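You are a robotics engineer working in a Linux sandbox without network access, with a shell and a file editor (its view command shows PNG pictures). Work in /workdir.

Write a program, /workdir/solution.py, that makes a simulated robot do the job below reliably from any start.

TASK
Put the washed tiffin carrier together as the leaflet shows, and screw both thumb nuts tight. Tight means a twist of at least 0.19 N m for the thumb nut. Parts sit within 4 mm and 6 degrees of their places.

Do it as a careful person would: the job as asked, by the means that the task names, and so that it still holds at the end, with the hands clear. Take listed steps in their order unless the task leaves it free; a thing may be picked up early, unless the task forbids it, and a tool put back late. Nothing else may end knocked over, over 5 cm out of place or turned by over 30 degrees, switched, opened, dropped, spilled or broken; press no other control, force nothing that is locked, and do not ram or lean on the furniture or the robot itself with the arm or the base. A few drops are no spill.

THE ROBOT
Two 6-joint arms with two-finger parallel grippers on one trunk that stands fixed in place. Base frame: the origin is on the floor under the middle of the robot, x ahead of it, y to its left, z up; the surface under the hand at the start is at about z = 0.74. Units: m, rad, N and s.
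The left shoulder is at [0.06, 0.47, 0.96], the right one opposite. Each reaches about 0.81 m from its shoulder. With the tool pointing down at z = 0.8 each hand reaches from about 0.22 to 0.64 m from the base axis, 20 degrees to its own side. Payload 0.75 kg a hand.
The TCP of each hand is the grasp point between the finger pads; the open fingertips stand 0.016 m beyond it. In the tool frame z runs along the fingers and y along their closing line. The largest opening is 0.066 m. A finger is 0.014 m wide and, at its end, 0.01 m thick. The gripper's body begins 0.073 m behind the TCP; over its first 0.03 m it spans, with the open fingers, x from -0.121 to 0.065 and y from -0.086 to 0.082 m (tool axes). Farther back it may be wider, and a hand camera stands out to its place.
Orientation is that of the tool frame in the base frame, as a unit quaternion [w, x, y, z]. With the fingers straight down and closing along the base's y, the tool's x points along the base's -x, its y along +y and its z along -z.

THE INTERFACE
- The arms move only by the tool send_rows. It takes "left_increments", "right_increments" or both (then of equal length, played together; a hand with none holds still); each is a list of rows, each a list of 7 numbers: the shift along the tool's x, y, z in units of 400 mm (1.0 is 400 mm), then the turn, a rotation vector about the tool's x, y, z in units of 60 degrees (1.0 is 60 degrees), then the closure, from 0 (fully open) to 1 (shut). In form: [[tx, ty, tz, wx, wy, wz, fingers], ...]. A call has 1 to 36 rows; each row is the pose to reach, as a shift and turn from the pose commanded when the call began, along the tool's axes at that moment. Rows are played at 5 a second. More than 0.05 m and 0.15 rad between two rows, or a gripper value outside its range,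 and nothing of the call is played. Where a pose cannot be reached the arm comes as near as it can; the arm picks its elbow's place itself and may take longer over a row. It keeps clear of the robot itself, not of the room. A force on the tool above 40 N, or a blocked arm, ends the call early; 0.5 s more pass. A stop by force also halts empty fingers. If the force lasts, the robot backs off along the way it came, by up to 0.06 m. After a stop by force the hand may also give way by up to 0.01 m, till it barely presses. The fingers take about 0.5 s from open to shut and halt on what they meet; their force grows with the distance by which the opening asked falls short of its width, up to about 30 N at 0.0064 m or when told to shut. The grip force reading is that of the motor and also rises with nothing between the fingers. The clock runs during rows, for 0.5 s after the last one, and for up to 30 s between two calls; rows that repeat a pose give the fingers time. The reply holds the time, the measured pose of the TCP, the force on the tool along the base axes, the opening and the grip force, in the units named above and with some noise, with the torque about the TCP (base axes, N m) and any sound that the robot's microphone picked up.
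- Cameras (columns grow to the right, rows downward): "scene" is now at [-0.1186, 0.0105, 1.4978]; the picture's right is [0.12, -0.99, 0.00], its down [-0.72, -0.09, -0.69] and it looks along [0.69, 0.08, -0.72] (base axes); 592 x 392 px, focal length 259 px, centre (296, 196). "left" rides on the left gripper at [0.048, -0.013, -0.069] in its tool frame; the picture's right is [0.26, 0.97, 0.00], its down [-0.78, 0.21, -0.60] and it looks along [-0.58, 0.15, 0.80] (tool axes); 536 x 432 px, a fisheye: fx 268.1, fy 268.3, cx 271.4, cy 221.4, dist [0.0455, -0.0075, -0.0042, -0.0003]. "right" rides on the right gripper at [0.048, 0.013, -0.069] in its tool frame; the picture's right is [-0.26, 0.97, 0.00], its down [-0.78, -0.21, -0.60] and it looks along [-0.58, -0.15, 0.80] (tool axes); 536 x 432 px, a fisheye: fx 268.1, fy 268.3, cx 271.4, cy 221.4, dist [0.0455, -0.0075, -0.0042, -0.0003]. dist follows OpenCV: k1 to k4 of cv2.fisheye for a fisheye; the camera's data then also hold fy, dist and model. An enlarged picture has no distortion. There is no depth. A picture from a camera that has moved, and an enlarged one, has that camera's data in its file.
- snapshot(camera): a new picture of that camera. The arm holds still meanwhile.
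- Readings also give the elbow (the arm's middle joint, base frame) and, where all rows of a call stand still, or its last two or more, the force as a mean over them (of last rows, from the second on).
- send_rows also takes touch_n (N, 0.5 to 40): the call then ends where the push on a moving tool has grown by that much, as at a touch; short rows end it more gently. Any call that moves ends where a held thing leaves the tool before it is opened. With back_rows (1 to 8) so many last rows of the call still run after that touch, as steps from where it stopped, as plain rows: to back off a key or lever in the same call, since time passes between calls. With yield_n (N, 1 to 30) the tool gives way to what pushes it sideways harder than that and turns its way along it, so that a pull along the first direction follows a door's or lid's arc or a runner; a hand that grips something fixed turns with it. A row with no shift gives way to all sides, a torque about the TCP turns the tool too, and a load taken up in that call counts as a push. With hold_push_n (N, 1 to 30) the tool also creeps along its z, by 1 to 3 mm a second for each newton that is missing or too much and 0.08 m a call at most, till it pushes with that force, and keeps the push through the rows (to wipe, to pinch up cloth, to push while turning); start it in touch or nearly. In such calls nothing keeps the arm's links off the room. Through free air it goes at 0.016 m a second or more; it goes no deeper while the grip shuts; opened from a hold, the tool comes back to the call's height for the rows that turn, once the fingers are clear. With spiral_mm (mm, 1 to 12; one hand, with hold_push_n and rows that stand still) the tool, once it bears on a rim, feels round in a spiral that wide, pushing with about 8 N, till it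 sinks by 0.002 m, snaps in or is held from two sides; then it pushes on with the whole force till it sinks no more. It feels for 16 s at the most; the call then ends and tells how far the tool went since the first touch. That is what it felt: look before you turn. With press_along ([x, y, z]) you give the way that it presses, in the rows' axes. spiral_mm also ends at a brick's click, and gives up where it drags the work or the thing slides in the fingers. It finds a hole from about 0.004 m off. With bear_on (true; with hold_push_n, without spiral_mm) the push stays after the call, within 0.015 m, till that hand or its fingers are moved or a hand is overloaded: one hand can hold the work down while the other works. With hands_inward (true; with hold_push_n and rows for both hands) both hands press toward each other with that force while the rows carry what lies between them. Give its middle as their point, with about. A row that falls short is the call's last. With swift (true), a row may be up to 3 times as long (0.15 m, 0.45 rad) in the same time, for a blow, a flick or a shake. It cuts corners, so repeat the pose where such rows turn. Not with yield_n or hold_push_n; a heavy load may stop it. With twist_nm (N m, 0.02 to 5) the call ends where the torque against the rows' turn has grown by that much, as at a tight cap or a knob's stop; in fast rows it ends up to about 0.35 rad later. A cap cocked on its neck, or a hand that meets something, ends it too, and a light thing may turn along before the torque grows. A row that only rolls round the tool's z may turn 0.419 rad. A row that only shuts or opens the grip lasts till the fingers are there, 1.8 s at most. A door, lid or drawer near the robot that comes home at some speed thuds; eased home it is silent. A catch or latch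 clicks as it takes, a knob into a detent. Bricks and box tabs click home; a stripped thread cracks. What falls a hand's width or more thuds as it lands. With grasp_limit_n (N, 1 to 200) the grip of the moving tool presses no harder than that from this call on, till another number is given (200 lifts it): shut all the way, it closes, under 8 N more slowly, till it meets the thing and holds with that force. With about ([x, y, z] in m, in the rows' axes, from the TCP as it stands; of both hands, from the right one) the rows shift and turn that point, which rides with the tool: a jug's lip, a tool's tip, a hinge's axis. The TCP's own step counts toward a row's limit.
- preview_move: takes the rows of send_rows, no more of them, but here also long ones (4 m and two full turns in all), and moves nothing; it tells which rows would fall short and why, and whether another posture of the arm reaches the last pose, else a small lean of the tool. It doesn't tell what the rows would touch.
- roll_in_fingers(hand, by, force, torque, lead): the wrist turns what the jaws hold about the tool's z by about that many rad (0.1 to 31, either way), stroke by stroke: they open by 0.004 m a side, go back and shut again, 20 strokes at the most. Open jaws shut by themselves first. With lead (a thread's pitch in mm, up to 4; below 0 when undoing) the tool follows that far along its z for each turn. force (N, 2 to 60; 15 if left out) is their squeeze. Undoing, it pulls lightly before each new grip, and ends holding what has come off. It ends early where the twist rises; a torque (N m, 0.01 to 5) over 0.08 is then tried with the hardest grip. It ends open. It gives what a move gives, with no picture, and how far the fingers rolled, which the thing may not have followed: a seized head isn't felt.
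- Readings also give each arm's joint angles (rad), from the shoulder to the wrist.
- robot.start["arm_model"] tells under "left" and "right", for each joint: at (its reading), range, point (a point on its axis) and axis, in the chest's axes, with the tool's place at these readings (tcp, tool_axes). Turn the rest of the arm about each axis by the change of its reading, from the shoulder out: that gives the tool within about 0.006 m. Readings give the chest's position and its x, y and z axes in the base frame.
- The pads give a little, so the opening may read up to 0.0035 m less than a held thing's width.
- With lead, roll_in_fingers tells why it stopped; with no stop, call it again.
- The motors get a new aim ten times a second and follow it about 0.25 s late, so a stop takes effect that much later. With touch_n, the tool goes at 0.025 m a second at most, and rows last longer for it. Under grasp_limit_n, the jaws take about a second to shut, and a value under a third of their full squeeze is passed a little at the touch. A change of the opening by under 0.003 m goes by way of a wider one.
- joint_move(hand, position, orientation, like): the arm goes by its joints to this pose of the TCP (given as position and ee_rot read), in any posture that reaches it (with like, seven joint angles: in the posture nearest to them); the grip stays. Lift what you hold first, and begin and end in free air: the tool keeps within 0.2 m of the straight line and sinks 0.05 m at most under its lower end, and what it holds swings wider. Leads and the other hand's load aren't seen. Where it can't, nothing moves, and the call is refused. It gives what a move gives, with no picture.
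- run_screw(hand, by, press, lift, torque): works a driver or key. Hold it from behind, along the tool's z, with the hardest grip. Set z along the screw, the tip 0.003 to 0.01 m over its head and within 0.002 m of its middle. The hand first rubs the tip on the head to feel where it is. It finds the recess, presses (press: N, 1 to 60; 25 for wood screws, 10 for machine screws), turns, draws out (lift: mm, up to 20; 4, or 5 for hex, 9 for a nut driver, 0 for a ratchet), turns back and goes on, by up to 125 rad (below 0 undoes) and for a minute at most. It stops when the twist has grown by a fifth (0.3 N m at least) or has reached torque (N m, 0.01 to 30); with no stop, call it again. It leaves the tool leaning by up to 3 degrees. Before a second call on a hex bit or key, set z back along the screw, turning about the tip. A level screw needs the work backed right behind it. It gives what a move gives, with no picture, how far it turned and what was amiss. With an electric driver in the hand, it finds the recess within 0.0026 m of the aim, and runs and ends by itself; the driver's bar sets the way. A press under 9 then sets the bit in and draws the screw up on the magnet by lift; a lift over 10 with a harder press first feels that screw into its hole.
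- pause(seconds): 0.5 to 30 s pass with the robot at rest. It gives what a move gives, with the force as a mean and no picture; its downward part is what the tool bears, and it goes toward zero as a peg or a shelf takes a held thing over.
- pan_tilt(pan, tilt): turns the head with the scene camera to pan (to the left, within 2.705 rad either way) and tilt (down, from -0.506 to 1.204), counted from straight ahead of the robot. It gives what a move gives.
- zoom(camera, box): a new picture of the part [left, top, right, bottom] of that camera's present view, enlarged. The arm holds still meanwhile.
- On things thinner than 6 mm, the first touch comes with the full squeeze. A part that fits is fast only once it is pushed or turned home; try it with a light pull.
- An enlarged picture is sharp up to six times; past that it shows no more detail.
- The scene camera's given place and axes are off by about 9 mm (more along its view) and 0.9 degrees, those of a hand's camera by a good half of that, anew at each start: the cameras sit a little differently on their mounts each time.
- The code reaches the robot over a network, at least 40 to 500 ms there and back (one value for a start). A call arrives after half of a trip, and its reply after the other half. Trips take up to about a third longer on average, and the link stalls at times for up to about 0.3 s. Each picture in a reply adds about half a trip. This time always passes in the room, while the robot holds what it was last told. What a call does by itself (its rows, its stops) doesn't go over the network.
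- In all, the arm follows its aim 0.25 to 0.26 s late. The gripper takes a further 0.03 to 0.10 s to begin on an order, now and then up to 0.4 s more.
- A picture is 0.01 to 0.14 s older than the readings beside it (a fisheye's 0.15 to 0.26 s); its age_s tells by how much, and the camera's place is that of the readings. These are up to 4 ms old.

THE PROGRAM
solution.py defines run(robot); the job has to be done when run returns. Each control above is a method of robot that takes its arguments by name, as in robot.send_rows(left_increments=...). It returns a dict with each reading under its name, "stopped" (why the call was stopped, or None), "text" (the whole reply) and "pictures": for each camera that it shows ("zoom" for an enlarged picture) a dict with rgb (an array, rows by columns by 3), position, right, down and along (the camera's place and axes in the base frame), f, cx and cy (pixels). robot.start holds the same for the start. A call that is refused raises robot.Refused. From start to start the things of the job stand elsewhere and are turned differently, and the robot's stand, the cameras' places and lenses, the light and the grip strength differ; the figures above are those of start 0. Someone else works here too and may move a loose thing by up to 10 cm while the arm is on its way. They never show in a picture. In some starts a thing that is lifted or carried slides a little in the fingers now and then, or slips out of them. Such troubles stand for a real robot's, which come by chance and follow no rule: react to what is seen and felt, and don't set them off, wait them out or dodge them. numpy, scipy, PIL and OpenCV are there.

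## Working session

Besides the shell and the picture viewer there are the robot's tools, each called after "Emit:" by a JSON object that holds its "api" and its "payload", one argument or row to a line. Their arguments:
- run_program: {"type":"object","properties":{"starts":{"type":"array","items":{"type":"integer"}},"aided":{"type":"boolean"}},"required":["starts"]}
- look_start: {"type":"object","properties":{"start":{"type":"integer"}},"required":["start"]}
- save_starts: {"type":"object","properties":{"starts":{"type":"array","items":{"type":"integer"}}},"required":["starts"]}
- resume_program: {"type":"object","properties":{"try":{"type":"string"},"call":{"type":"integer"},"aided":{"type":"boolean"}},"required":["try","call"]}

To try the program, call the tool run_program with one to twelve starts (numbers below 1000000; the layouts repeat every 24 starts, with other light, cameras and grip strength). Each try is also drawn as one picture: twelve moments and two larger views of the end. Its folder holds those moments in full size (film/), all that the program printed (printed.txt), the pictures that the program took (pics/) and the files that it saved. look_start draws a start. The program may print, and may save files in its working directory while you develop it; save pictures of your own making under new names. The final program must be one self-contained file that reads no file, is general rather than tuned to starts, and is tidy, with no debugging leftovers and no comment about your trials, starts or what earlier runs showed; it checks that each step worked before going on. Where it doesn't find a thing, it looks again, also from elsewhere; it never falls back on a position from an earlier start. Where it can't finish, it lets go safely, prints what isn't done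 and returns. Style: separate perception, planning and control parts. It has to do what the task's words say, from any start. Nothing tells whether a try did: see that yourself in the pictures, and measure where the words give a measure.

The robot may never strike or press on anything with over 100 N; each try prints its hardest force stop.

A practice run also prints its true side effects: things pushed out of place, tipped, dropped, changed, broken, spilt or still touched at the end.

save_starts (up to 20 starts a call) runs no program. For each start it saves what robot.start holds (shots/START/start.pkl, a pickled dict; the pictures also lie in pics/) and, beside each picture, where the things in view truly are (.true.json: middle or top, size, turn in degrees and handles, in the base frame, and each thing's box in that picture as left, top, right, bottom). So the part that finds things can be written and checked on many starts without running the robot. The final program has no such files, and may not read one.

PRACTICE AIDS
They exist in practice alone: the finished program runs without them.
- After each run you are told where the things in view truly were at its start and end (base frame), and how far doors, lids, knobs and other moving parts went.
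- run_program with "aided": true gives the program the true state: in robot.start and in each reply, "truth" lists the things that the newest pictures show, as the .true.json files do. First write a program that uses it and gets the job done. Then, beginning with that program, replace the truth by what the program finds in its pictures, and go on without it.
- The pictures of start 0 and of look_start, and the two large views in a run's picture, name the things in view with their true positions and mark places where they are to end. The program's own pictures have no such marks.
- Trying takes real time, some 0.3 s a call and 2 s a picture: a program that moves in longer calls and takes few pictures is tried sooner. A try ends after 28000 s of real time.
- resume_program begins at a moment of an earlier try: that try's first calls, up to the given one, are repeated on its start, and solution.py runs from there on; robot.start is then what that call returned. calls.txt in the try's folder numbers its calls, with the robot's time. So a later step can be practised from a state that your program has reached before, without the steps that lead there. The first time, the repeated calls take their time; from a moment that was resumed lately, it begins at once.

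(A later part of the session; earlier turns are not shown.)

```bash
cd /workdir/dev; cat p9_job.py
```

```text
from p8_planner import *  #DEV
from itertools import islice

# ======================================================================================
# Control 2: the steps of the job. Each one checks its result and raises Trouble if it failed.
# ======================================================================================

LOOSE = 34 * MM         # the fingers' opening between two strokes on a nut
FREE_TURNS = 5          # after so many turns a nut is still just clear of the handle
TIGHT = 0.26            # N m beyond the wrist's friction, which leaves a margin over the twist asked for
AMPLE = 0.42            # N m at which the turning stops even if the fingers still hold
ATTEMPTS = 15


class Job:
    def __init__(self, robot):
        self.link, self.scene = Link(robot), Scene()
        DEV.LINK[0] = self.link  #DEV
        self.arms = [Arm(self.link, name) for name in ("left", "right")]
        self.eyes, self.planner = Eyes(self.link, self.scene, self.arms), Planner(self.scene, self.arms)

    # ---------------------------------------------------------------- getting about

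    def travel(self, arm, tool):
        arm.follow(self.planner.route(arm, arm.joints_for(tool)))

    def park(self, arm):
        if norm(arm.pose[:3, 3] - parking(arm)[:3, 3]) > 0.04:
            self.travel(arm, parking(arm))

    def release(self, arm):
        """Opens the fingers a little and draws them back."""
        arm.grip(min(arm.opening + 0.018, WIDEST), grasp_limit_n=200)
        arm.hold(None)
        arm.move(backed_off(arm.pose))

    def lift(self, arm):
        arm.move(shifted(arm.pose, EZ * (LIFT if arm.held.kind is FRAME else clearing_lift(self.scene, arm.held.pose))))

    def withdraw(self):
        """Gets the hands out of whatever they were doing, empty and clear of everything."""
        for arm in self.arms:
            if arm.command is None:
                arm.fix_command()
            if arm.held and arm.opening < 0.7 * MM:
                arm.held.pose = None
                arm.hold(None)
            if self.planner.gaps(arm, 0.02)(arm.joints) < 0.012:
                self.lift(arm) if arm.held else self.release(arm)
        for arm in sorted(self.arms, key=lambda arm: arm.held is not None):
            if arm.held:
                self.check_scene()
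                self.put_down(self.planner.transfer(arm.held, self.planner.stopovers(arm.held)))
            self.park(arm)

    # ---------------------------------------------------------------- looking round

    def get_ready(self):
        """Parks the arms, learns where their cameras sit, and finds the board and the leaflet."""
        for arm in self.arms:
            arm.fix_command()
            self.eyes.find_mount(arm)
            raised = pose(np.r_[arm.reading[:2, 3], parking(arm)[2, 3]], DOWN)
            arm.follow(arm.joints_for(np.array([raised, parking(arm)])))
        for pan in (0.0, 0.15, -0.15):
            self.eyes.face_table(pan)
            if self.eyes.find_furniture(self.eyes.overview()) > 0.4:
                return
        raise Trouble("the board and the leaflet were not found")

    def check_scene(self):
        """Finds anew all that the head can see of the loose parts."""
        scene, overview = self.scene, self.eyes.overview()
        loose = [part for part in scene.parts if not part.seated and all(arm.held is not part for arm in self.arms)]
        if any(part.seated for part in scene.parts):
            loose.remove(scene.frame)
            self.eyes.find_stack(overview)
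        self.eyes.search(overview, [part for part in loose if part.pose is None or in_sight(overview, part, scene.solids(part))],
                         scene.work_area())
        DEV.show(overview, [scene.board] + scene.solids(scene.trunk), [scene.trunk], 'survey')  #DEV

    def survey(self):
        """Finds the parts, with the hands' cameras where the head fails, and reads the leaflet."""
        scene, eyes = self.scene, self.eyes
        missing = lambda: [part for part in scene.parts if part.pose is None]
        self.check_scene()
        for arm in self.arms:
            for lookout in lookouts(arm)[:2] if not arm.error.postures else ():
                self.look_from(arm, lookout, missing())
            self.park(arm)
        for poses in list(zip(*map(lookouts, self.arms)))[::1]:
            for arm, lookout in zip(self.arms, poses):
                if missing():
                    self.look_from(arm, lookout, missing())
                    self.park(arm)
        if scene.lid.seat is None and all(tin.pose is not None for tin in scene.tins):
            self.read_leaflet()
        if scene.lid.seat is None or scene.frame.pose is None:
            raise Trouble("the frame and the tins were not all found")

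    def look_from(self, arm, lookout, parts):
        try:
            self.travel(arm, lookout)
        except Trouble:
            if arm.command is None:
                raise
            return
        self.eyes.observe([arm])
        if parts:
            self.eyes.search(self.eyes.hand_view(arm), parts, self.scene.work_area())

    def read_leaflet(self):
        scene, eyes = self.scene, self.eyes
        order = stacking_order(eyes.close_up([scene.leaflet]), scene.leaflet, scene.tins)
        for arm in self.arms:
            if order is None:
                self.look_from(arm, lookouts(arm)[0], [])
                order = stacking_order(eyes.close_up([scene.leaflet], eyes.hand_view(arm)), scene.leaflet, scene.tins)
                self.park(arm)
        if order is None:
            raise Trouble("the order of the tins could not be read from the leaflet")
        scene.set_order(order)

    # ---------------------------------------------------------------- moving parts

    def place_frame(self):
        """Stands the frame where both hands can work on it."""
        frame = self.scene.frame
        for station in islice(self.planner.stations(), 0, 60, 6):
            step = difference(station, frame.pose)
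            if norm(step[:3]) < 0.01 and norm(step[3:]) < 5 * DEG:
                return
            try:
                self.planner.transfer(frame, station[None])
            except Trouble:
                continue
            return self.bring(frame, lambda: station[None])
        raise Trouble("there is no place for the frame that both hands reach")

    def bring(self, part, goals, seats=False):
        """Brings the part to one of the poses that goals() gives, with new grips on the way if need be."""
        for _ in range(4):
            taken = self.take(part, lambda: self.planner.transfer(part, goals(), seats))
            self.planner.failed.append((taken.arm, taken.grasp))
            transfer = self.planner.transfer(part, goals(), seats)
            self.put_on(transfer) if transfer.seats else self.put_down(transfer)
            self.planner.failed.pop()
            if transfer.seats or np.abs(goals() - transfer.goal).max((1, 2)).min() < 1e-6:
                self.planner.failed.clear()
                return
        raise Trouble(f"no good grip on the {part.name} came about")

    def approach(self, part, plan):
        """Brings the open hand before the part; the plan is made anew if the part lies otherwise than thought."""
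        for _ in range(4):
            transfer, thought = plan(), part.pose
            arm, hover = transfer.arm, lambda: backed_off(part.pose @ transfer.grasp)
            self.park(self.planner.other(arm))
            arm.grip(transfer.opening)
            self.travel(arm, hover())
            if not self.eyes.examine(arm, part):
                raise Trouble(f"the {part.name} is not where it was")
            change = difference(part.pose, thought)
            if norm(change[:3]) < 0.02 and norm(change[3:]) < 10 * DEG:
                if norm(change[:3]) > 0.006:
                    arm.move(hover())
                    self.eyes.observe([arm], [part])
                return transfer
        raise Trouble(f"the {part.name} was not seen for certain")

    def take(self, part, plan):
        transfer = self.approach(part, plan)
        arm, tool = transfer.arm, part.pose @ transfer.grasp
        arm.move(backed_off(tool, 0.035), tool)
        DEV.log('at grasp', DEV.fmt(difference(arm.pose, tool)))  #DEV
        arm.grip(0)
        DEV.log('gripped', arm.opening, self.link.readings[arm.name + '_finger_force'], DEV.fmt(difference(arm.pose, tool)))  #DEV
        arm.hold(part)
        if arm.opening < 0.7 * MM:
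            raise Trouble(f"the fingers missed the {part.name}")
        self.lift(arm)
        fit = self.eyes.observe([arm], [part], head=True)[0]
        DEV.log('in hand', arm.opening, DEV.fmt(difference(arm.in_hand, inverse(transfer.grasp)))); DEV.truth(part.name, near=part.pose)  #DEV
        if fit < GOOD_FIT - 0.1:
            raise Trouble(f"the {part.name} did not come with the hand")
        return transfer

    def put_down(self, transfer):
        arm, part = transfer.arm, transfer.arm.held
        tool = lambda height: shifted(transfer.goal, EZ * height) @ inverse(arm.in_hand)
        self.travel(arm, tool(LIFT))
        self.eyes.observe([arm], [part], head=True)
        arm.move(tool(0.015), tool(-0.002), speed=0.04)
        self.release(arm)
        part.pose = transfer.goal
        fit = self.eyes.observe([arm], [part], head=True)[0]
        DEV.log('put down', '%.2f' % fit, DEV.fmt(difference(part.pose, transfer.goal))); DEV.truth(part.name, near=part.pose)  #DEV
        if fit < GOOD_FIT:
            raise Trouble(f"the {part.name} did not stay where it was put")

    def put_on(self, transfer):
        """Threads the part on to the rods, or lays it between them, while the other hand's camera watches."""
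        arm, part, scene, frame = transfer.arm, transfer.arm.held, self.scene, self.scene.frame
        seat, watcher = inverse(frame.pose) @ transfer.goal, self.planner.other(arm)
        tool = lambda height: frame.pose @ shifted(seat, EZ * height) @ inverse(arm.in_hand)
        holes = np.outer((1, -1), EX * ROD_X * (not part.kind.round)) + EZ * LUG_LOW * (part.kind is TIN)
        mouth = 0.012 if part.kind is LID else ROD_TOP - seat[2, 3] - holes[0, 2]       # where the holes meet the rods
        entered = max(mouth - 0.01, -0.001)

        def look():
            """How far the holes are off sideways, and how high over its seat the part is."""
            fits = self.eyes.observe([arm, watcher], [part, frame], head=True)
            off = apply(inverse(frame.pose @ seat) @ part.pose, holes) - holes
            DEV.log('look', DEV.fmt(difference(inverse(frame.pose @ seat) @ part.pose, pose())), 'miss %.1f' % (np.linalg.norm(off[:, :2], axis=1).max() * 1000), 'mouth %.0f' % (mouth * 1000), np.round(fits, 2))  #DEV
            if min(fits) < GOOD_FIT - 0.1:
                raise Trouble(f"the {part.name} or the frame is not where it should be")
            return np.linalg.norm(off[:, :2], axis=1).max(), off[:, 2].max()

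        self.travel(arm, tool(clearing_lift(scene, transfer.goal)))
        self.travel(watcher, self.planner.watching_pose(watcher, apply(frame.pose @ seat, holes + EZ * mouth)))
        look()
        for _ in range(8):
            arm.move(tool(mouth + 0.02), tool(mouth + 0.005), speed=0.04)
            if look()[0] < (1.0 if part.kind is NUT else 1.4) * MM:
                arm.move(tool(entered), speed=0.03)
                if look()[1] < (mouth + entered) / 2 + 2 * MM:
                    break
        else:
            raise Trouble(f"the {part.name} did not go on to the rods")
        if entered > 0:
            arm.move(tool(-0.004), speed=0.05)
        self.release(arm)
        part.pose = frame.pose @ seat
        look()
        DEV.truth(part.name, near=part.pose); DEV.truth('frame')  #DEV
        shift, turn = scene.off_seat(part)
        if norm(shift) > 3.5 * MM or turn > (12 if part.kind is NUT else 4) * DEG:
            raise Trouble(f"the {part.name} does not sit right")
        part.seated = True

    # ---------------------------------------------------------------- screwing

    def see_stack(self, arms, nut):
        fits = self.eyes.observe(arms, [nut, self.scene.handle], head=True)
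        DEV.log('stack', np.round(fits, 2), 'nut z %.1f' % ((inverse(self.scene.frame.pose) @ nut.pose)[2, 3] * 1000)); DEV.truth('nut', near=nut.pose); DEV.truth('frame')  #DEV
        if fits[1] < GOOD_FIT - 0.1:
            raise Trouble("the carrier is not where it was")

    def reach_nut(self, arm, nut, lean=0.0, watchers=()):
        """Sets the open fingers round a nut that sits on its rod."""
        tool = lambda: self.planner.nut_tool(nut, lean)
        if norm(difference(tool(), arm.pose)[:3]) > 0.012:
            arm.grip(LOOSE + 6 * MM)
            self.travel(arm, backed_off(tool(), 0.05))
            self.see_stack([arm, *watchers], nut)
            arm.move(backed_off(tool(), 0.025), tool(), speed=0.04)
        for _ in range(3):
            self.see_stack([arm, *watchers], nut)
            step = difference(tool(), arm.pose)
            DEV.log('at nut', DEV.fmt(-step))  #DEV
            if norm(step[:3]) < 1.5 * MM and norm(step[3:]) < 2 * DEG:
                return
            arm.move(tool(), speed=0.02)
            if norm(step[:3]) < 4 * MM:
                return

    def run_down(self, nut):
        """Screws the nut down till it is close over the handle; any farther it would lever the handle up."""
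        arm = self.planner.arm_for(nut)
        watcher = self.planner.other(arm)
        self.travel(watcher, self.planner.watching_pose(watcher, nut.pose[None, :3, 3]))
        while nut.turns < FREE_TURNS:
            self.reach_nut(arm, nut, watchers=[watcher])
            arm.roll(arm.command, [step for k in range(STROKES) for step in stroke(k, 1)] + back_to_middle(STROKES))
            nut.turns += 1
            nut.seat[2, 3] -= THREAD_PITCH
        self.release(arm)
        self.see_stack([arm, watcher], nut)
        if self.scene.off_seat(nut)[0][2] > 2.5 * MM:
            nut.turns, nut.seat[2, 3] = 0, THREAD_START
            raise Trouble("the nut has not gone down its rod")

    def tighten(self, nut, other):
        """Turns the nut till the fingers can give no more, while the other hand steadies the carrier by the other nut."""
        arm, steadier = self.planner.arm_for(nut), self.planner.arm_for(other)
        self.travel(arm, backed_off(self.planner.nut_tool(nut), 0.05))
        self.reach_nut(steadier, other, STEADY_LEAN)
        steadier.grip(0, grasp_limit_n=8)
        twists, hard_strokes = [], 0
        for _ in range(8):
            self.reach_nut(arm, nut)
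            middle = arm.command
            friction = np.mean([self.twist_after(arm, middle, [(share * SWEEP, 0, LOOSE) for share in shares])
                                for shares in ((-0.5, -1, -0.5, -0.5), (0, 0), (0.5, 0.5), (0.9, 0.9))])
            for k in range(STROKES):
                for steps in (stroke(k, -1 / 3), *([pinched(k, share)] * 2 for share in (1 / 3, 1))):
                    twists.append(self.twist_after(arm, middle, steps) - friction)
                    if twists[-1] > AMPLE:
                        break
                hard_strokes += max(twists[-3:]) > 0.6 * TIGHT
                DEV.log('stroke', k, 'friction %.2f' % friction, np.round(twists[-3:], 2)); DEV.truth('nut', near=nut.pose)  #DEV
                if done := twists[-1] > AMPLE or hard_strokes == 3:
                    break
            arm.roll(middle, back_to_middle(k + 1, rotvec(inverse(middle) @ arm.command)[2]))
            nut.seat[2, 3] = max(nut.seat[2, 3] - THREAD_PITCH, THREAD_END)
            if done:
                break
        self.release(arm)
        self.release(steadier)
        self.see_stack([arm, steadier], nut)
        twist = np.sort(twists)[-2:].mean()
        if twist < TIGHT or self.scene.off_seat(nut)[0][2] > 2.5 * MM:
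            raise Trouble("the nut did not come tight on the handle")
        nut.twist = twist

    @staticmethod
    def twist_after(arm, middle, steps):
        arm.roll(middle, steps)
        return arm.twist

    # ---------------------------------------------------------------- the whole

    def assemble(self):
        """Takes the steps that are still open, in the leaflet's order."""
        scene = self.scene
        if not scene.tins[0].seated:
            DEV.log('===== frame'); DEV.checkpoint(self)  #DEV
            self.place_frame()
        for part in [*scene.tins, scene.lid, scene.handle, *scene.nuts]:
            if part.pose is None:
                raise Trouble(f"a {part.name} was not found")
            if not part.seated:
                DEV.log('=====', part.name); DEV.checkpoint(self)  #DEV
                if part.kind is NUT:
                    scene.choose_rod(part)
                self.bring(part, lambda: seat_poses(scene, part), seats=True)
            if part.kind is NUT and part.turns < FREE_TURNS:
                self.run_down(part)
        for nut, other in (scene.nuts[::-1], scene.nuts):
            if not nut.twist:
                DEV.log('===== tighten'); DEV.checkpoint(self)  #DEV
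                self.tighten(nut, other)

    def left_undone(self):
        return ([f"a {part.name} is not in its place" for part in self.scene.parts if part.kind is not FRAME and not part.seated] +
                ["a nut is not tight" for nut in self.scene.nuts if not nut.twist])


def pinched(stroke_number, share):
    """The step of the shut fingers at this share of their sweep; they follow the thread down."""
    return share * SWEEP, (stroke_number + (share + 1) / 2) / STROKES * THREAD_PITCH, 0.0


def stroke(number, end):
    """The steps in which the fingers open, go back, shut on the nut and turn it to this share of their sweep."""
    advance = pinched(number, -1)[1]
    going_back = [(share * SWEEP, advance, LOOSE) for share in (1, 0.35, -0.35, -1, -1)[2 * (number == 0):]]
    return going_back + [pinched(number, share) for share in (-1, -1 / 3, 1 / 3, 1) if share <= end] + [pinched(number, end)]


def back_to_middle(strokes, angle=SWEEP):
    return [(share * angle, strokes / STROKES * THREAD_PITCH, LOOSE) for share in (1, 0.5, 0, 0)]


def run(robot):
    robot = DEV.Recorder(robot)  #DEV
    job = Job(robot)
    work(job)


def work(job):
    for _ in range(ATTEMPTS):
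        try:
            if job.scene.board.pose is None:
                job.get_ready()
            job.withdraw()
            if not job.left_undone():
                break
            job.survey()
            job.assemble()
        except Trouble as trouble:
            print("Trouble:", trouble)
            DEV.log('TROUBLE', trouble); DEV.troubled()  #DEV
    for item in job.left_undone():
        print("Not done:", item)
```

```bash
cd /workdir/dev; cat p1_geometry.py p3_parts.py p4_linkage.py
```

```text
import cv2
import numpy as np
from scipy.linalg import block_diag
from scipy.spatial.transform import Rotation

# ======================================================================================
# Rigid-body helpers. A pose is a 4 x 4 matrix, and most functions take stacks of them.
# Lengths are in m and angles in rad.
# ======================================================================================

MM = 0.001
DEG = np.pi / 180
EX, EY, EZ = np.eye(3)


def rot(vector):
    vector = np.array(vector, float)
    return Rotation.from_rotvec(vector.reshape(-1, 3)).as_matrix().reshape(vector.shape + (3,))


def rotvec(p):
    return Rotation.from_matrix(p[..., :3, :3].reshape(-1, 3, 3)).as_rotvec().reshape(p.shape[:-2] + (3,))


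def pose(position=(0, 0, 0), rotation=np.eye(3)):
    result = np.zeros(np.broadcast_shapes(np.shape(position)[:-1], np.shape(rotation)[:-2]) + (4, 4))
    result[..., :3, :3], result[..., :3, 3], result[..., 3, 3] = rotation, position, 1
    return result


def upright(x, y, z, yaw=0.0):
    return pose((x, y, z), rot(EZ * yaw))


def inverse(p):
    back = np.swapaxes(p[..., :3, :3], -1, -2)
    return pose(-(back @ p[..., :3, 3:])[..., 0], back)


def apply(p, points):
    return np.asarray(points) @ p[:3, :3].T + p[:3, 3]


def shifted(p, shift):
    return pose(p[..., :3, 3] + shift, p[..., :3, :3])


def nudged(p, step):
    """The pose shifted by step[:3] and turned about its own origin by step[3:], in base axes."""
    return pose(p[..., :3, 3] + step[..., :3], rot(step[..., 3:]) @ p[..., :3, :3])


def difference(a, b):
    """The step that nudges pose b into pose a."""
    return np.concatenate([a[..., :3, 3] - b[..., :3, 3], rotvec(a @ inverse(b))], -1)


def blend(a, b, share):
    return nudged(a, share * difference(b, a))


def axes_from(y, z):
    return np.stack([np.cross(y, z), y, z], -1)


def orthonormal(matrix):
    u, _, vt = np.linalg.svd(matrix)
    return u @ vt


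def unit(v):
    return v / (np.linalg.norm(v, axis=-1, keepdims=True) + 1e-12)


def norm(v):
    return float(np.linalg.norm(v))


def yaw_of(p):
    return float(np.arctan2(p[1, 0], p[0, 0]))


def tilt_of(p):
    return float(np.arccos(np.clip(p[2, 2], -1, 1)))


def wrap(angle, period=2 * np.pi):
    return (angle + period / 2) % period - period / 2


def heading(angle):
    return np.array([np.cos(angle), np.sin(angle), 0.0])


def lever(arm):
    """Turns a nudge about one point into the same motion as a nudge about the point that lies at arm from it."""
    return np.block([[np.eye(3), np.cross(np.eye(3), arm).T], [np.zeros((3, 3)), np.eye(3)]])
from p2_vision import *  #DEV

# ======================================================================================
# Perception 2: the shapes of the carrier's parts, of the furniture and of the hands.
# A part's frame lies in the middle of its underside, with x through its two holes.
# ======================================================================================

ROD_X, ROD_TOP, BASE_TOP = 74.1 * MM, 181 * MM, 5 * MM
RIM_TOP, LUG_LOW, TIN_PITCH = 54.3 * MM, 40 * MM, 50 * MM
LID_TOP, KNOB_TOP = 9 * MM, 32 * MM
FOOT_TOP, BAR_Z = 3 * MM, 61.7 * MM
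NUT_TOP, NUT_RADIUS, NUT_GRIP = 17 * MM, 12.7 * MM, 23 * MM
THREAD_START, THREAD_END, THREAD_PITCH = 175 * MM, 168 * MM, 1 * MM
BOARD_SIZE = np.array([0.36, 0.66, 0.01])
TABLE_TOP, TRUNK_FRONT, TRUNK_TOP = 0.74, 0.15, 0.89
LEAFLET_FACE = np.array([(-0.0965, 0.21, 0.009), (-0.0965, -0.21, 0.009), (0.056, -0.21, 0.265), (0.056, 0.21, 0.265)])
FINGER_TIP, WIDEST = 17 * MM, 66 * MM


def mm(*values):
    return np.array(values, float) * MM


def base_shape():
    shape = Shape()
    shape.circle(EZ * BASE_TOP, 63.9 * MM)
    shape.cylinder((0, 0), 63.4 * MM, 0, 4.7 * MM)
    return shape


def frame_shape():
    shape = base_shape()
    for k in (1, -1):
        rod = EX * k * ROD_X
        shape.path([mm(k * 64, 11, 5), mm(k * 84, 11, 5), mm(k * 84, -11, 5), mm(k * 64, -11, 5)])
        shape.limb(rod + mm(0, 0, 8), rod + mm(0, 0, 164), 2.65 * MM)
        shape.limb(rod + mm(0, 0, 166), rod + mm(0, 0, 180), 3.0 * MM, weight=3)
        shape.circle(rod + EZ * ROD_TOP, 2.3 * MM, weight=2)
        shape.cylinder(rod[:2], 2.4 * MM, 0, ROD_TOP - 0.5 * MM)
        shape.box(mm(k * 64, -10.6, 0), mm(k * 83.6, 10.6, 4.6))
    return shape


def tin_shape():
    shape = Shape()
    shape.circle(EZ * RIM_TOP, 57.05 * MM, shade=-1)
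    shape.circle(EZ * RIM_TOP, 60.85 * MM, shade=1, weight=0.5)
    shape.limb(mm(0, 0, 8), mm(0, 0, 40), 60.25 * MM)
    for z in (19.3, 25.3):
        for k in (1, -1):
            shape.circle(mm(0, 0, z - 1.3 * k), 60.25 * MM, shade=k, weight=0.5, side=EZ)
    shape.cylinder((0, 0), 58.8 * MM, 3 * MM, 53.5 * MM, lid=False)
    for k in (1, -1):
        lug = EX * k * ROD_X + mm(0, 0, 43.9)
        shape.circle(lug, 4.5 * MM, weight=3)
        shape.circle(lug, 9 * MM, weight=3, arc=np.arccos(k) + np.array([-2.4, 2.4]))
        shape.cylinder(lug[:2], 8.6 * MM, LUG_LOW + 2.5 * MM, 43.4 * MM)
    return shape


def lid_shape():
    shape = Shape()
    shape.circle(EZ * LID_TOP, 61 * MM, shade=-1)
    for z in (18, 30.3):
        shape.circle(mm(0, 0, z), 11.85 * MM, shade=CONTOUR, weight=2)
    shape.limb(mm(0, 0, 18), mm(0, 0, 30), 11.85 * MM, shade=1, weight=2)
    shape.cylinder((0, 0), 11.4 * MM, LID_TOP, 30 * MM)
    shape.cylinder((0, 0), 60.5 * MM, 5.5 * MM, LID_TOP - 0.4 * MM)
    return shape


def handle_shape():
    shape = Shape()
    for k in (1, -1):
        shape.path([mm(k * 38, 13, 3), mm(k * 86, 13, 3), mm(k * 86, -13, 3), mm(k * 38, -13, 3)])
        shape.circle(EX * k * ROD_X + EZ * FOOT_TOP, 4.05 * MM, weight=2)
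        shape.path([mm(k * 36.5, 13, 4), mm(k * 36.5, 13, 72), mm(k * 36.5, -13, 72), mm(k * 36.5, -13, 4)], weight=0.6)
        shape.path([mm(k * 34.2, 13, 4), mm(k * 34.2, 13, 72), mm(k * 34.2, -13, 72), mm(k * 34.2, -13, 4)], weight=0.6)
        shape.box(mm(k * 34.5, -12.7, 0), mm(k * 36.2, 12.7, 71.7))
        shape.box(mm(k * 36.2, -12.7, 0), mm(k * 85.7, 12.7, 2.7))
    shape.limb(mm(-33, 0, 0) + EZ * BAR_Z, mm(33, 0, 0) + EZ * BAR_Z, 7.7 * MM, shade=1, weight=2)
    shape.hull([mm(x, 7.3 * np.cos(a), 7.3 * np.sin(a)) + EZ * BAR_Z for x in (34, -34) for a in np.arange(12) * 30 * DEG])
    return shape


def nut_shape():
    shape = Shape(spacing=0.6 * MM, mesh=4 * MM)
    for z in (5.5, 16.7):
        shape.circle(mm(0, 0, z), NUT_RADIUS, shade=CONTOUR)
    shape.limb(mm(0, 0, 6), mm(0, 0, 16), NUT_RADIUS + 0.2 * MM, shade=1)
    shape.circle(EZ * NUT_TOP, 3.3 * MM, shade=1, weight=3)
    shape.circle(mm(0, 0, 0), 3.3 * MM, shade=1)
    shape.circle(mm(0, 0, 0.2), 7.5 * MM, shade=CONTOUR)
    shape.limb(mm(0, 0, 0.5), mm(0, 0, 5), 7.5 * MM, shade=1)
    shape.cylinder((0, 0), 12.2 * MM, 5.8 * MM, 16.6 * MM)
    shape.cylinder((0, 0), 7.1 * MM, 0.4 * MM, 5.8 * MM)
    return shape


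def board_shape():
    """The board's frame lies in the middle of its top."""
    shape = Shape(spacing=3 * MM, mesh=0.1)
    shape.path([BOARD_SIZE * (x, y, 0) / 2 for x, y in ((1, 1), (-1, 1), (-1, -1), (1, -1), (1, 1))])
    shape.box(BOARD_SIZE * (-0.49, -0.49, -1), BOARD_SIZE * (0.49, 0.49, -0.1))
    return shape


def leaflet_shape():
    shape = Shape(spacing=3 * MM, mesh=20 * MM)
    middle = LEAFLET_FACE.mean(0)
    for a, b in zip(LEAFLET_FACE, np.roll(LEAFLET_FACE, 1, 0)):
        shape.line(a, b, side=unit(middle - (a + b) / 2), shade=1)
    inset = LEAFLET_FACE * (1, 0.99, 0.99) + mm(2, 0, 0)
    shape.hull(np.r_[inset, [mm(x, y, 0) for x in (-94, 96) for y in (208, -208)]])
    return shape


def trunk_shape():
    shape = Shape(mesh=20 * MM)
    shape.box((0.08, -0.56, 0.72), (TRUNK_FRONT, 0.56, TRUNK_TOP))
    return shape


class Kind:
    """A sort of part. Its rests are the poses in which it lies still on a level spot at the origin,
    each with the turn after which it looks the same again (0 if it is round). It is sought by its mark."""

    def __init__(self, name, mass, shape, *rests, mark=None):
        self.name, self.mass, self.shape, self.rests, self.mark = name, mass, shape, rests, mark or shape
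        self.round = not rests[0][1]

    def stances(self, step):
        """The rests at all their turns."""
        return np.concatenate([pose(rotation=rot(np.outer(np.arange(0, period - 1e-6, step) if period else [0], EZ))) @ rest
                               for rest, period in self.rests])


def on_side(angle, height, shift):
    return pose((0, shift, height), rot(EX * angle))


FRAME = Kind("frame", 0.35, frame_shape(), (pose(), np.pi), mark=base_shape())
TIN = Kind("tin", 0.12, tin_shape(), (pose(), np.pi))
LID = Kind("lid", 0.06, lid_shape(), (pose(), 0))
HANDLE = Kind("handle", 0.06, handle_shape(), (pose(), np.pi), (on_side(90 * DEG, 13 * MM, 30 * MM), 2 * np.pi))
NUT = Kind("nut", 0.01, nut_shape(), (pose(), 0), (on_side(90 * DEG, NUT_RADIUS, 11 * MM), 2 * np.pi))


@lru_cache(None)
def finger_edges(opening_mm):
    """The fingers' outline as the camera on the same hand sees it."""
    shape = Shape()
    tip_out, tip_in, root_out, root_in = mm(6.35, 2, 17.15), mm(-3.4, -0.1, 17.15), mm(14.4, 19.75, -23), mm(-25.2, 6, -43)
    for k in (1, -1):
        on = lambda p: (p + mm(0, opening_mm / 2, 0)) * (1, k, 1)
        shape.line(on(tip_out), on(0.1 * tip_out + 0.9 * root_out), side=k * EY, shade=1)
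        shape.line(on(tip_in), on(root_in), side=-k * EY, shade=1)
        shape.line(on(tip_out * (1, 0, 1)), on(tip_in), side=-k * EY, shade=1)
    return shape


@lru_cache(None)
def hand_shape(opening_mm, side, camera=True):
    """The gripper in the tool frame; side is +1 for the left hand and -1 for the right one."""
    shape = Shape(mesh=12 * MM)
    finger = [(7, -0.5, 18), (-4.5, -0.5, 18), (7, 3, 18), (-4.5, 3, 18), (17, 22, -28), (-20, 22, -28),
              (-31, 4, -55), (-31, 30, -55), (22, 4, -50), (22, 28, -50), (-31, 4, -74), (-31, 30, -74), (18, 30, -74)]
    for k in (1, -1):
        shape.hull([mm(x, k * (y + opening_mm / 2), z) for x, y, z in finger])
    shape.box(mm(-36, -86, -100), mm(26, 86, -73))
    shape.box(mm(-40, -38, -150), mm(34, 38, -100))
    shape.box(mm(-121, -22, -140), mm(-36, 22, -73))
    shape.box(mm(-26, -34, -225), mm(26, 34, -150))
    if camera:
        shape.box(mm(26, -13 * side - 15, -100), mm(66, -13 * side + 15, -64))
    return shape


def link_shape():
    """The upper arm or the forearm, along z from the elbow."""
    shape = Shape(mesh=25 * MM)
    shape.cylinder((0, 0), 0.042, -0.03, 0.32)
    return shape


LINK = link_shape()
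from p1_geometry import *  #DEV

# ======================================================================================
# The arm's kinematics, for any number of postures at once.
# ======================================================================================

JOINTS = [0, 1, 3, 4, 5, 6]       # the readings list one more joint, which is fixed


def turns(axis, angles):
    """Rotations about one axis."""
    cross, angles = np.cross(np.eye(3), axis), np.asarray(angles)[..., None, None]
    return np.eye(3) + np.sin(angles) * cross + (1 - np.cos(angles)) * (cross @ cross)


class Linkage:
    """Waist, shoulder, elbow and a spherical wrist. Angles about upright axes count counter-clockwise."""

    def __init__(self, model, chest):
        points, at = np.array(model["point"])[JOINTS], np.array(model["at"])[JOINTS]
        self.sense = np.ones(6)
        self.sense[[0, 3, 5]] = np.sign(model["axis"][0][2])
        self.range = np.sort(np.array(model["range"])[JOINTS] * self.sense[:, None], 1)
        self.shoulder = points[1] + chest
        upper = points[2] - points[1]
        self.upper, self.fore, self.hand = norm(upper), norm(points[4] - points[2]), norm(model["tcp"] - points[4])
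        self.crook = np.arctan2(upper @ heading(at[0] * self.sense[0]), upper[2]) - at[1]

    def chain(self, q):
        """Elbow, wrist, tool pose and the six joint axes."""
        q = np.asarray(q, float)
        waist = turns(EZ, q[..., 0])
        fore = waist @ turns(EY, q[..., 1] + q[..., 2])
        rolled = fore @ turns(EZ, q[..., 3])
        hand = rolled @ turns(EY, q[..., 4]) @ turns(EZ, q[..., 5])
        elbow = self.shoulder + self.upper * (waist @ turns(EY, q[..., 1] + self.crook))[..., 2]
        wrist = elbow + self.fore * fore[..., 2]
        axes = np.stack([waist[..., 2], waist[..., 1], waist[..., 1], fore[..., 2], rolled[..., 1], hand[..., 2]], -2)
        return elbow, wrist, pose(wrist + self.hand * hand[..., 2], hand), axes

    def tool(self, q):
        return self.chain(q)[2]

    def _motions(self, q, points):
        """How each of the points moves per radian of each joint: [..., point, joint, axis]."""
        elbow, wrist, _, axes = self.chain(q)
        shoulder = np.broadcast_to(self.shoulder, elbow.shape)
        pivots = np.stack([shoulder, shoulder, elbow, wrist, wrist, wrist], -2)
        return np.cross(axes[..., None, :, :], points[..., None, :] - pivots[..., None, :, :]), axes

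    def jacobian(self, q):
        """The nudge of the tool per radian of each joint, one column a joint."""
        motions, axes = self._motions(q, self.tool(q)[..., None, :3, 3])
        return np.swapaxes(np.concatenate([motions[..., 0, :, :], axes], -1), -1, -2)

    def weight(self, q, load=0.0):
        """The torque in each joint that holds up the arm and a load (kg) at the tool."""
        elbow, wrist, tool, _ = self.chain(q)
        centres = np.stack([0.3 * self.shoulder + 0.7 * elbow, 0.45 * elbow + 0.55 * wrist,
                            tool[..., :3, :] @ (-0.02, 0, -0.115, 1), tool[..., :3, 3]], -2)
        masses = np.array([0.8, 0.75, 0.7, load])[:, None] * (np.arange(6) < np.array([2, 3, 6, 6])[:, None])
        return 9.81 * (self._motions(q, centres)[0][..., 2] * masses).sum(-2)

    def joints(self, tool):
        """The elbow-up posture that reaches the pose, or comes nearest to it."""
        wrist = tool[..., :3, 3] - self.hand * tool[..., :3, 2] - self.shoulder
        distance = np.linalg.norm(wrist, axis=-1)
        bend = np.arccos(((distance ** 2 - self.upper ** 2 - self.fore ** 2) / (2 * self.upper * self.fore)).clip(-1, 1))
        lean = np.arccos(wrist[..., 2] / distance) - np.arctan2(self.fore * np.sin(bend), self.upper + self.fore * np.cos(bend))
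        waist = np.arctan2(wrist[..., 1], wrist[..., 0])
        rest = np.swapaxes(turns(EZ, waist) @ turns(EY, lean + bend), -1, -2) @ tool[..., :3, :3]
        return np.stack([waist, lean - self.crook, bend + self.crook, np.arctan2(rest[..., 1, 2], rest[..., 0, 2]),
                         np.arccos(rest[..., 2, 2].clip(-1, 1)), np.arctan2(rest[..., 2, 1], -rest[..., 2, 0])], -1)

    def room(self, q):
        """How far a posture is from the joints' limits, the stretched elbow and the straight wrist, in rad."""
        low, high = self.range.T.copy()
        low[[2, 3, 4]], high[3] = (self.crook + 0.25, -1.9, 0.1), 1.9
        return np.minimum(q - low, high - q).min(-1)
```

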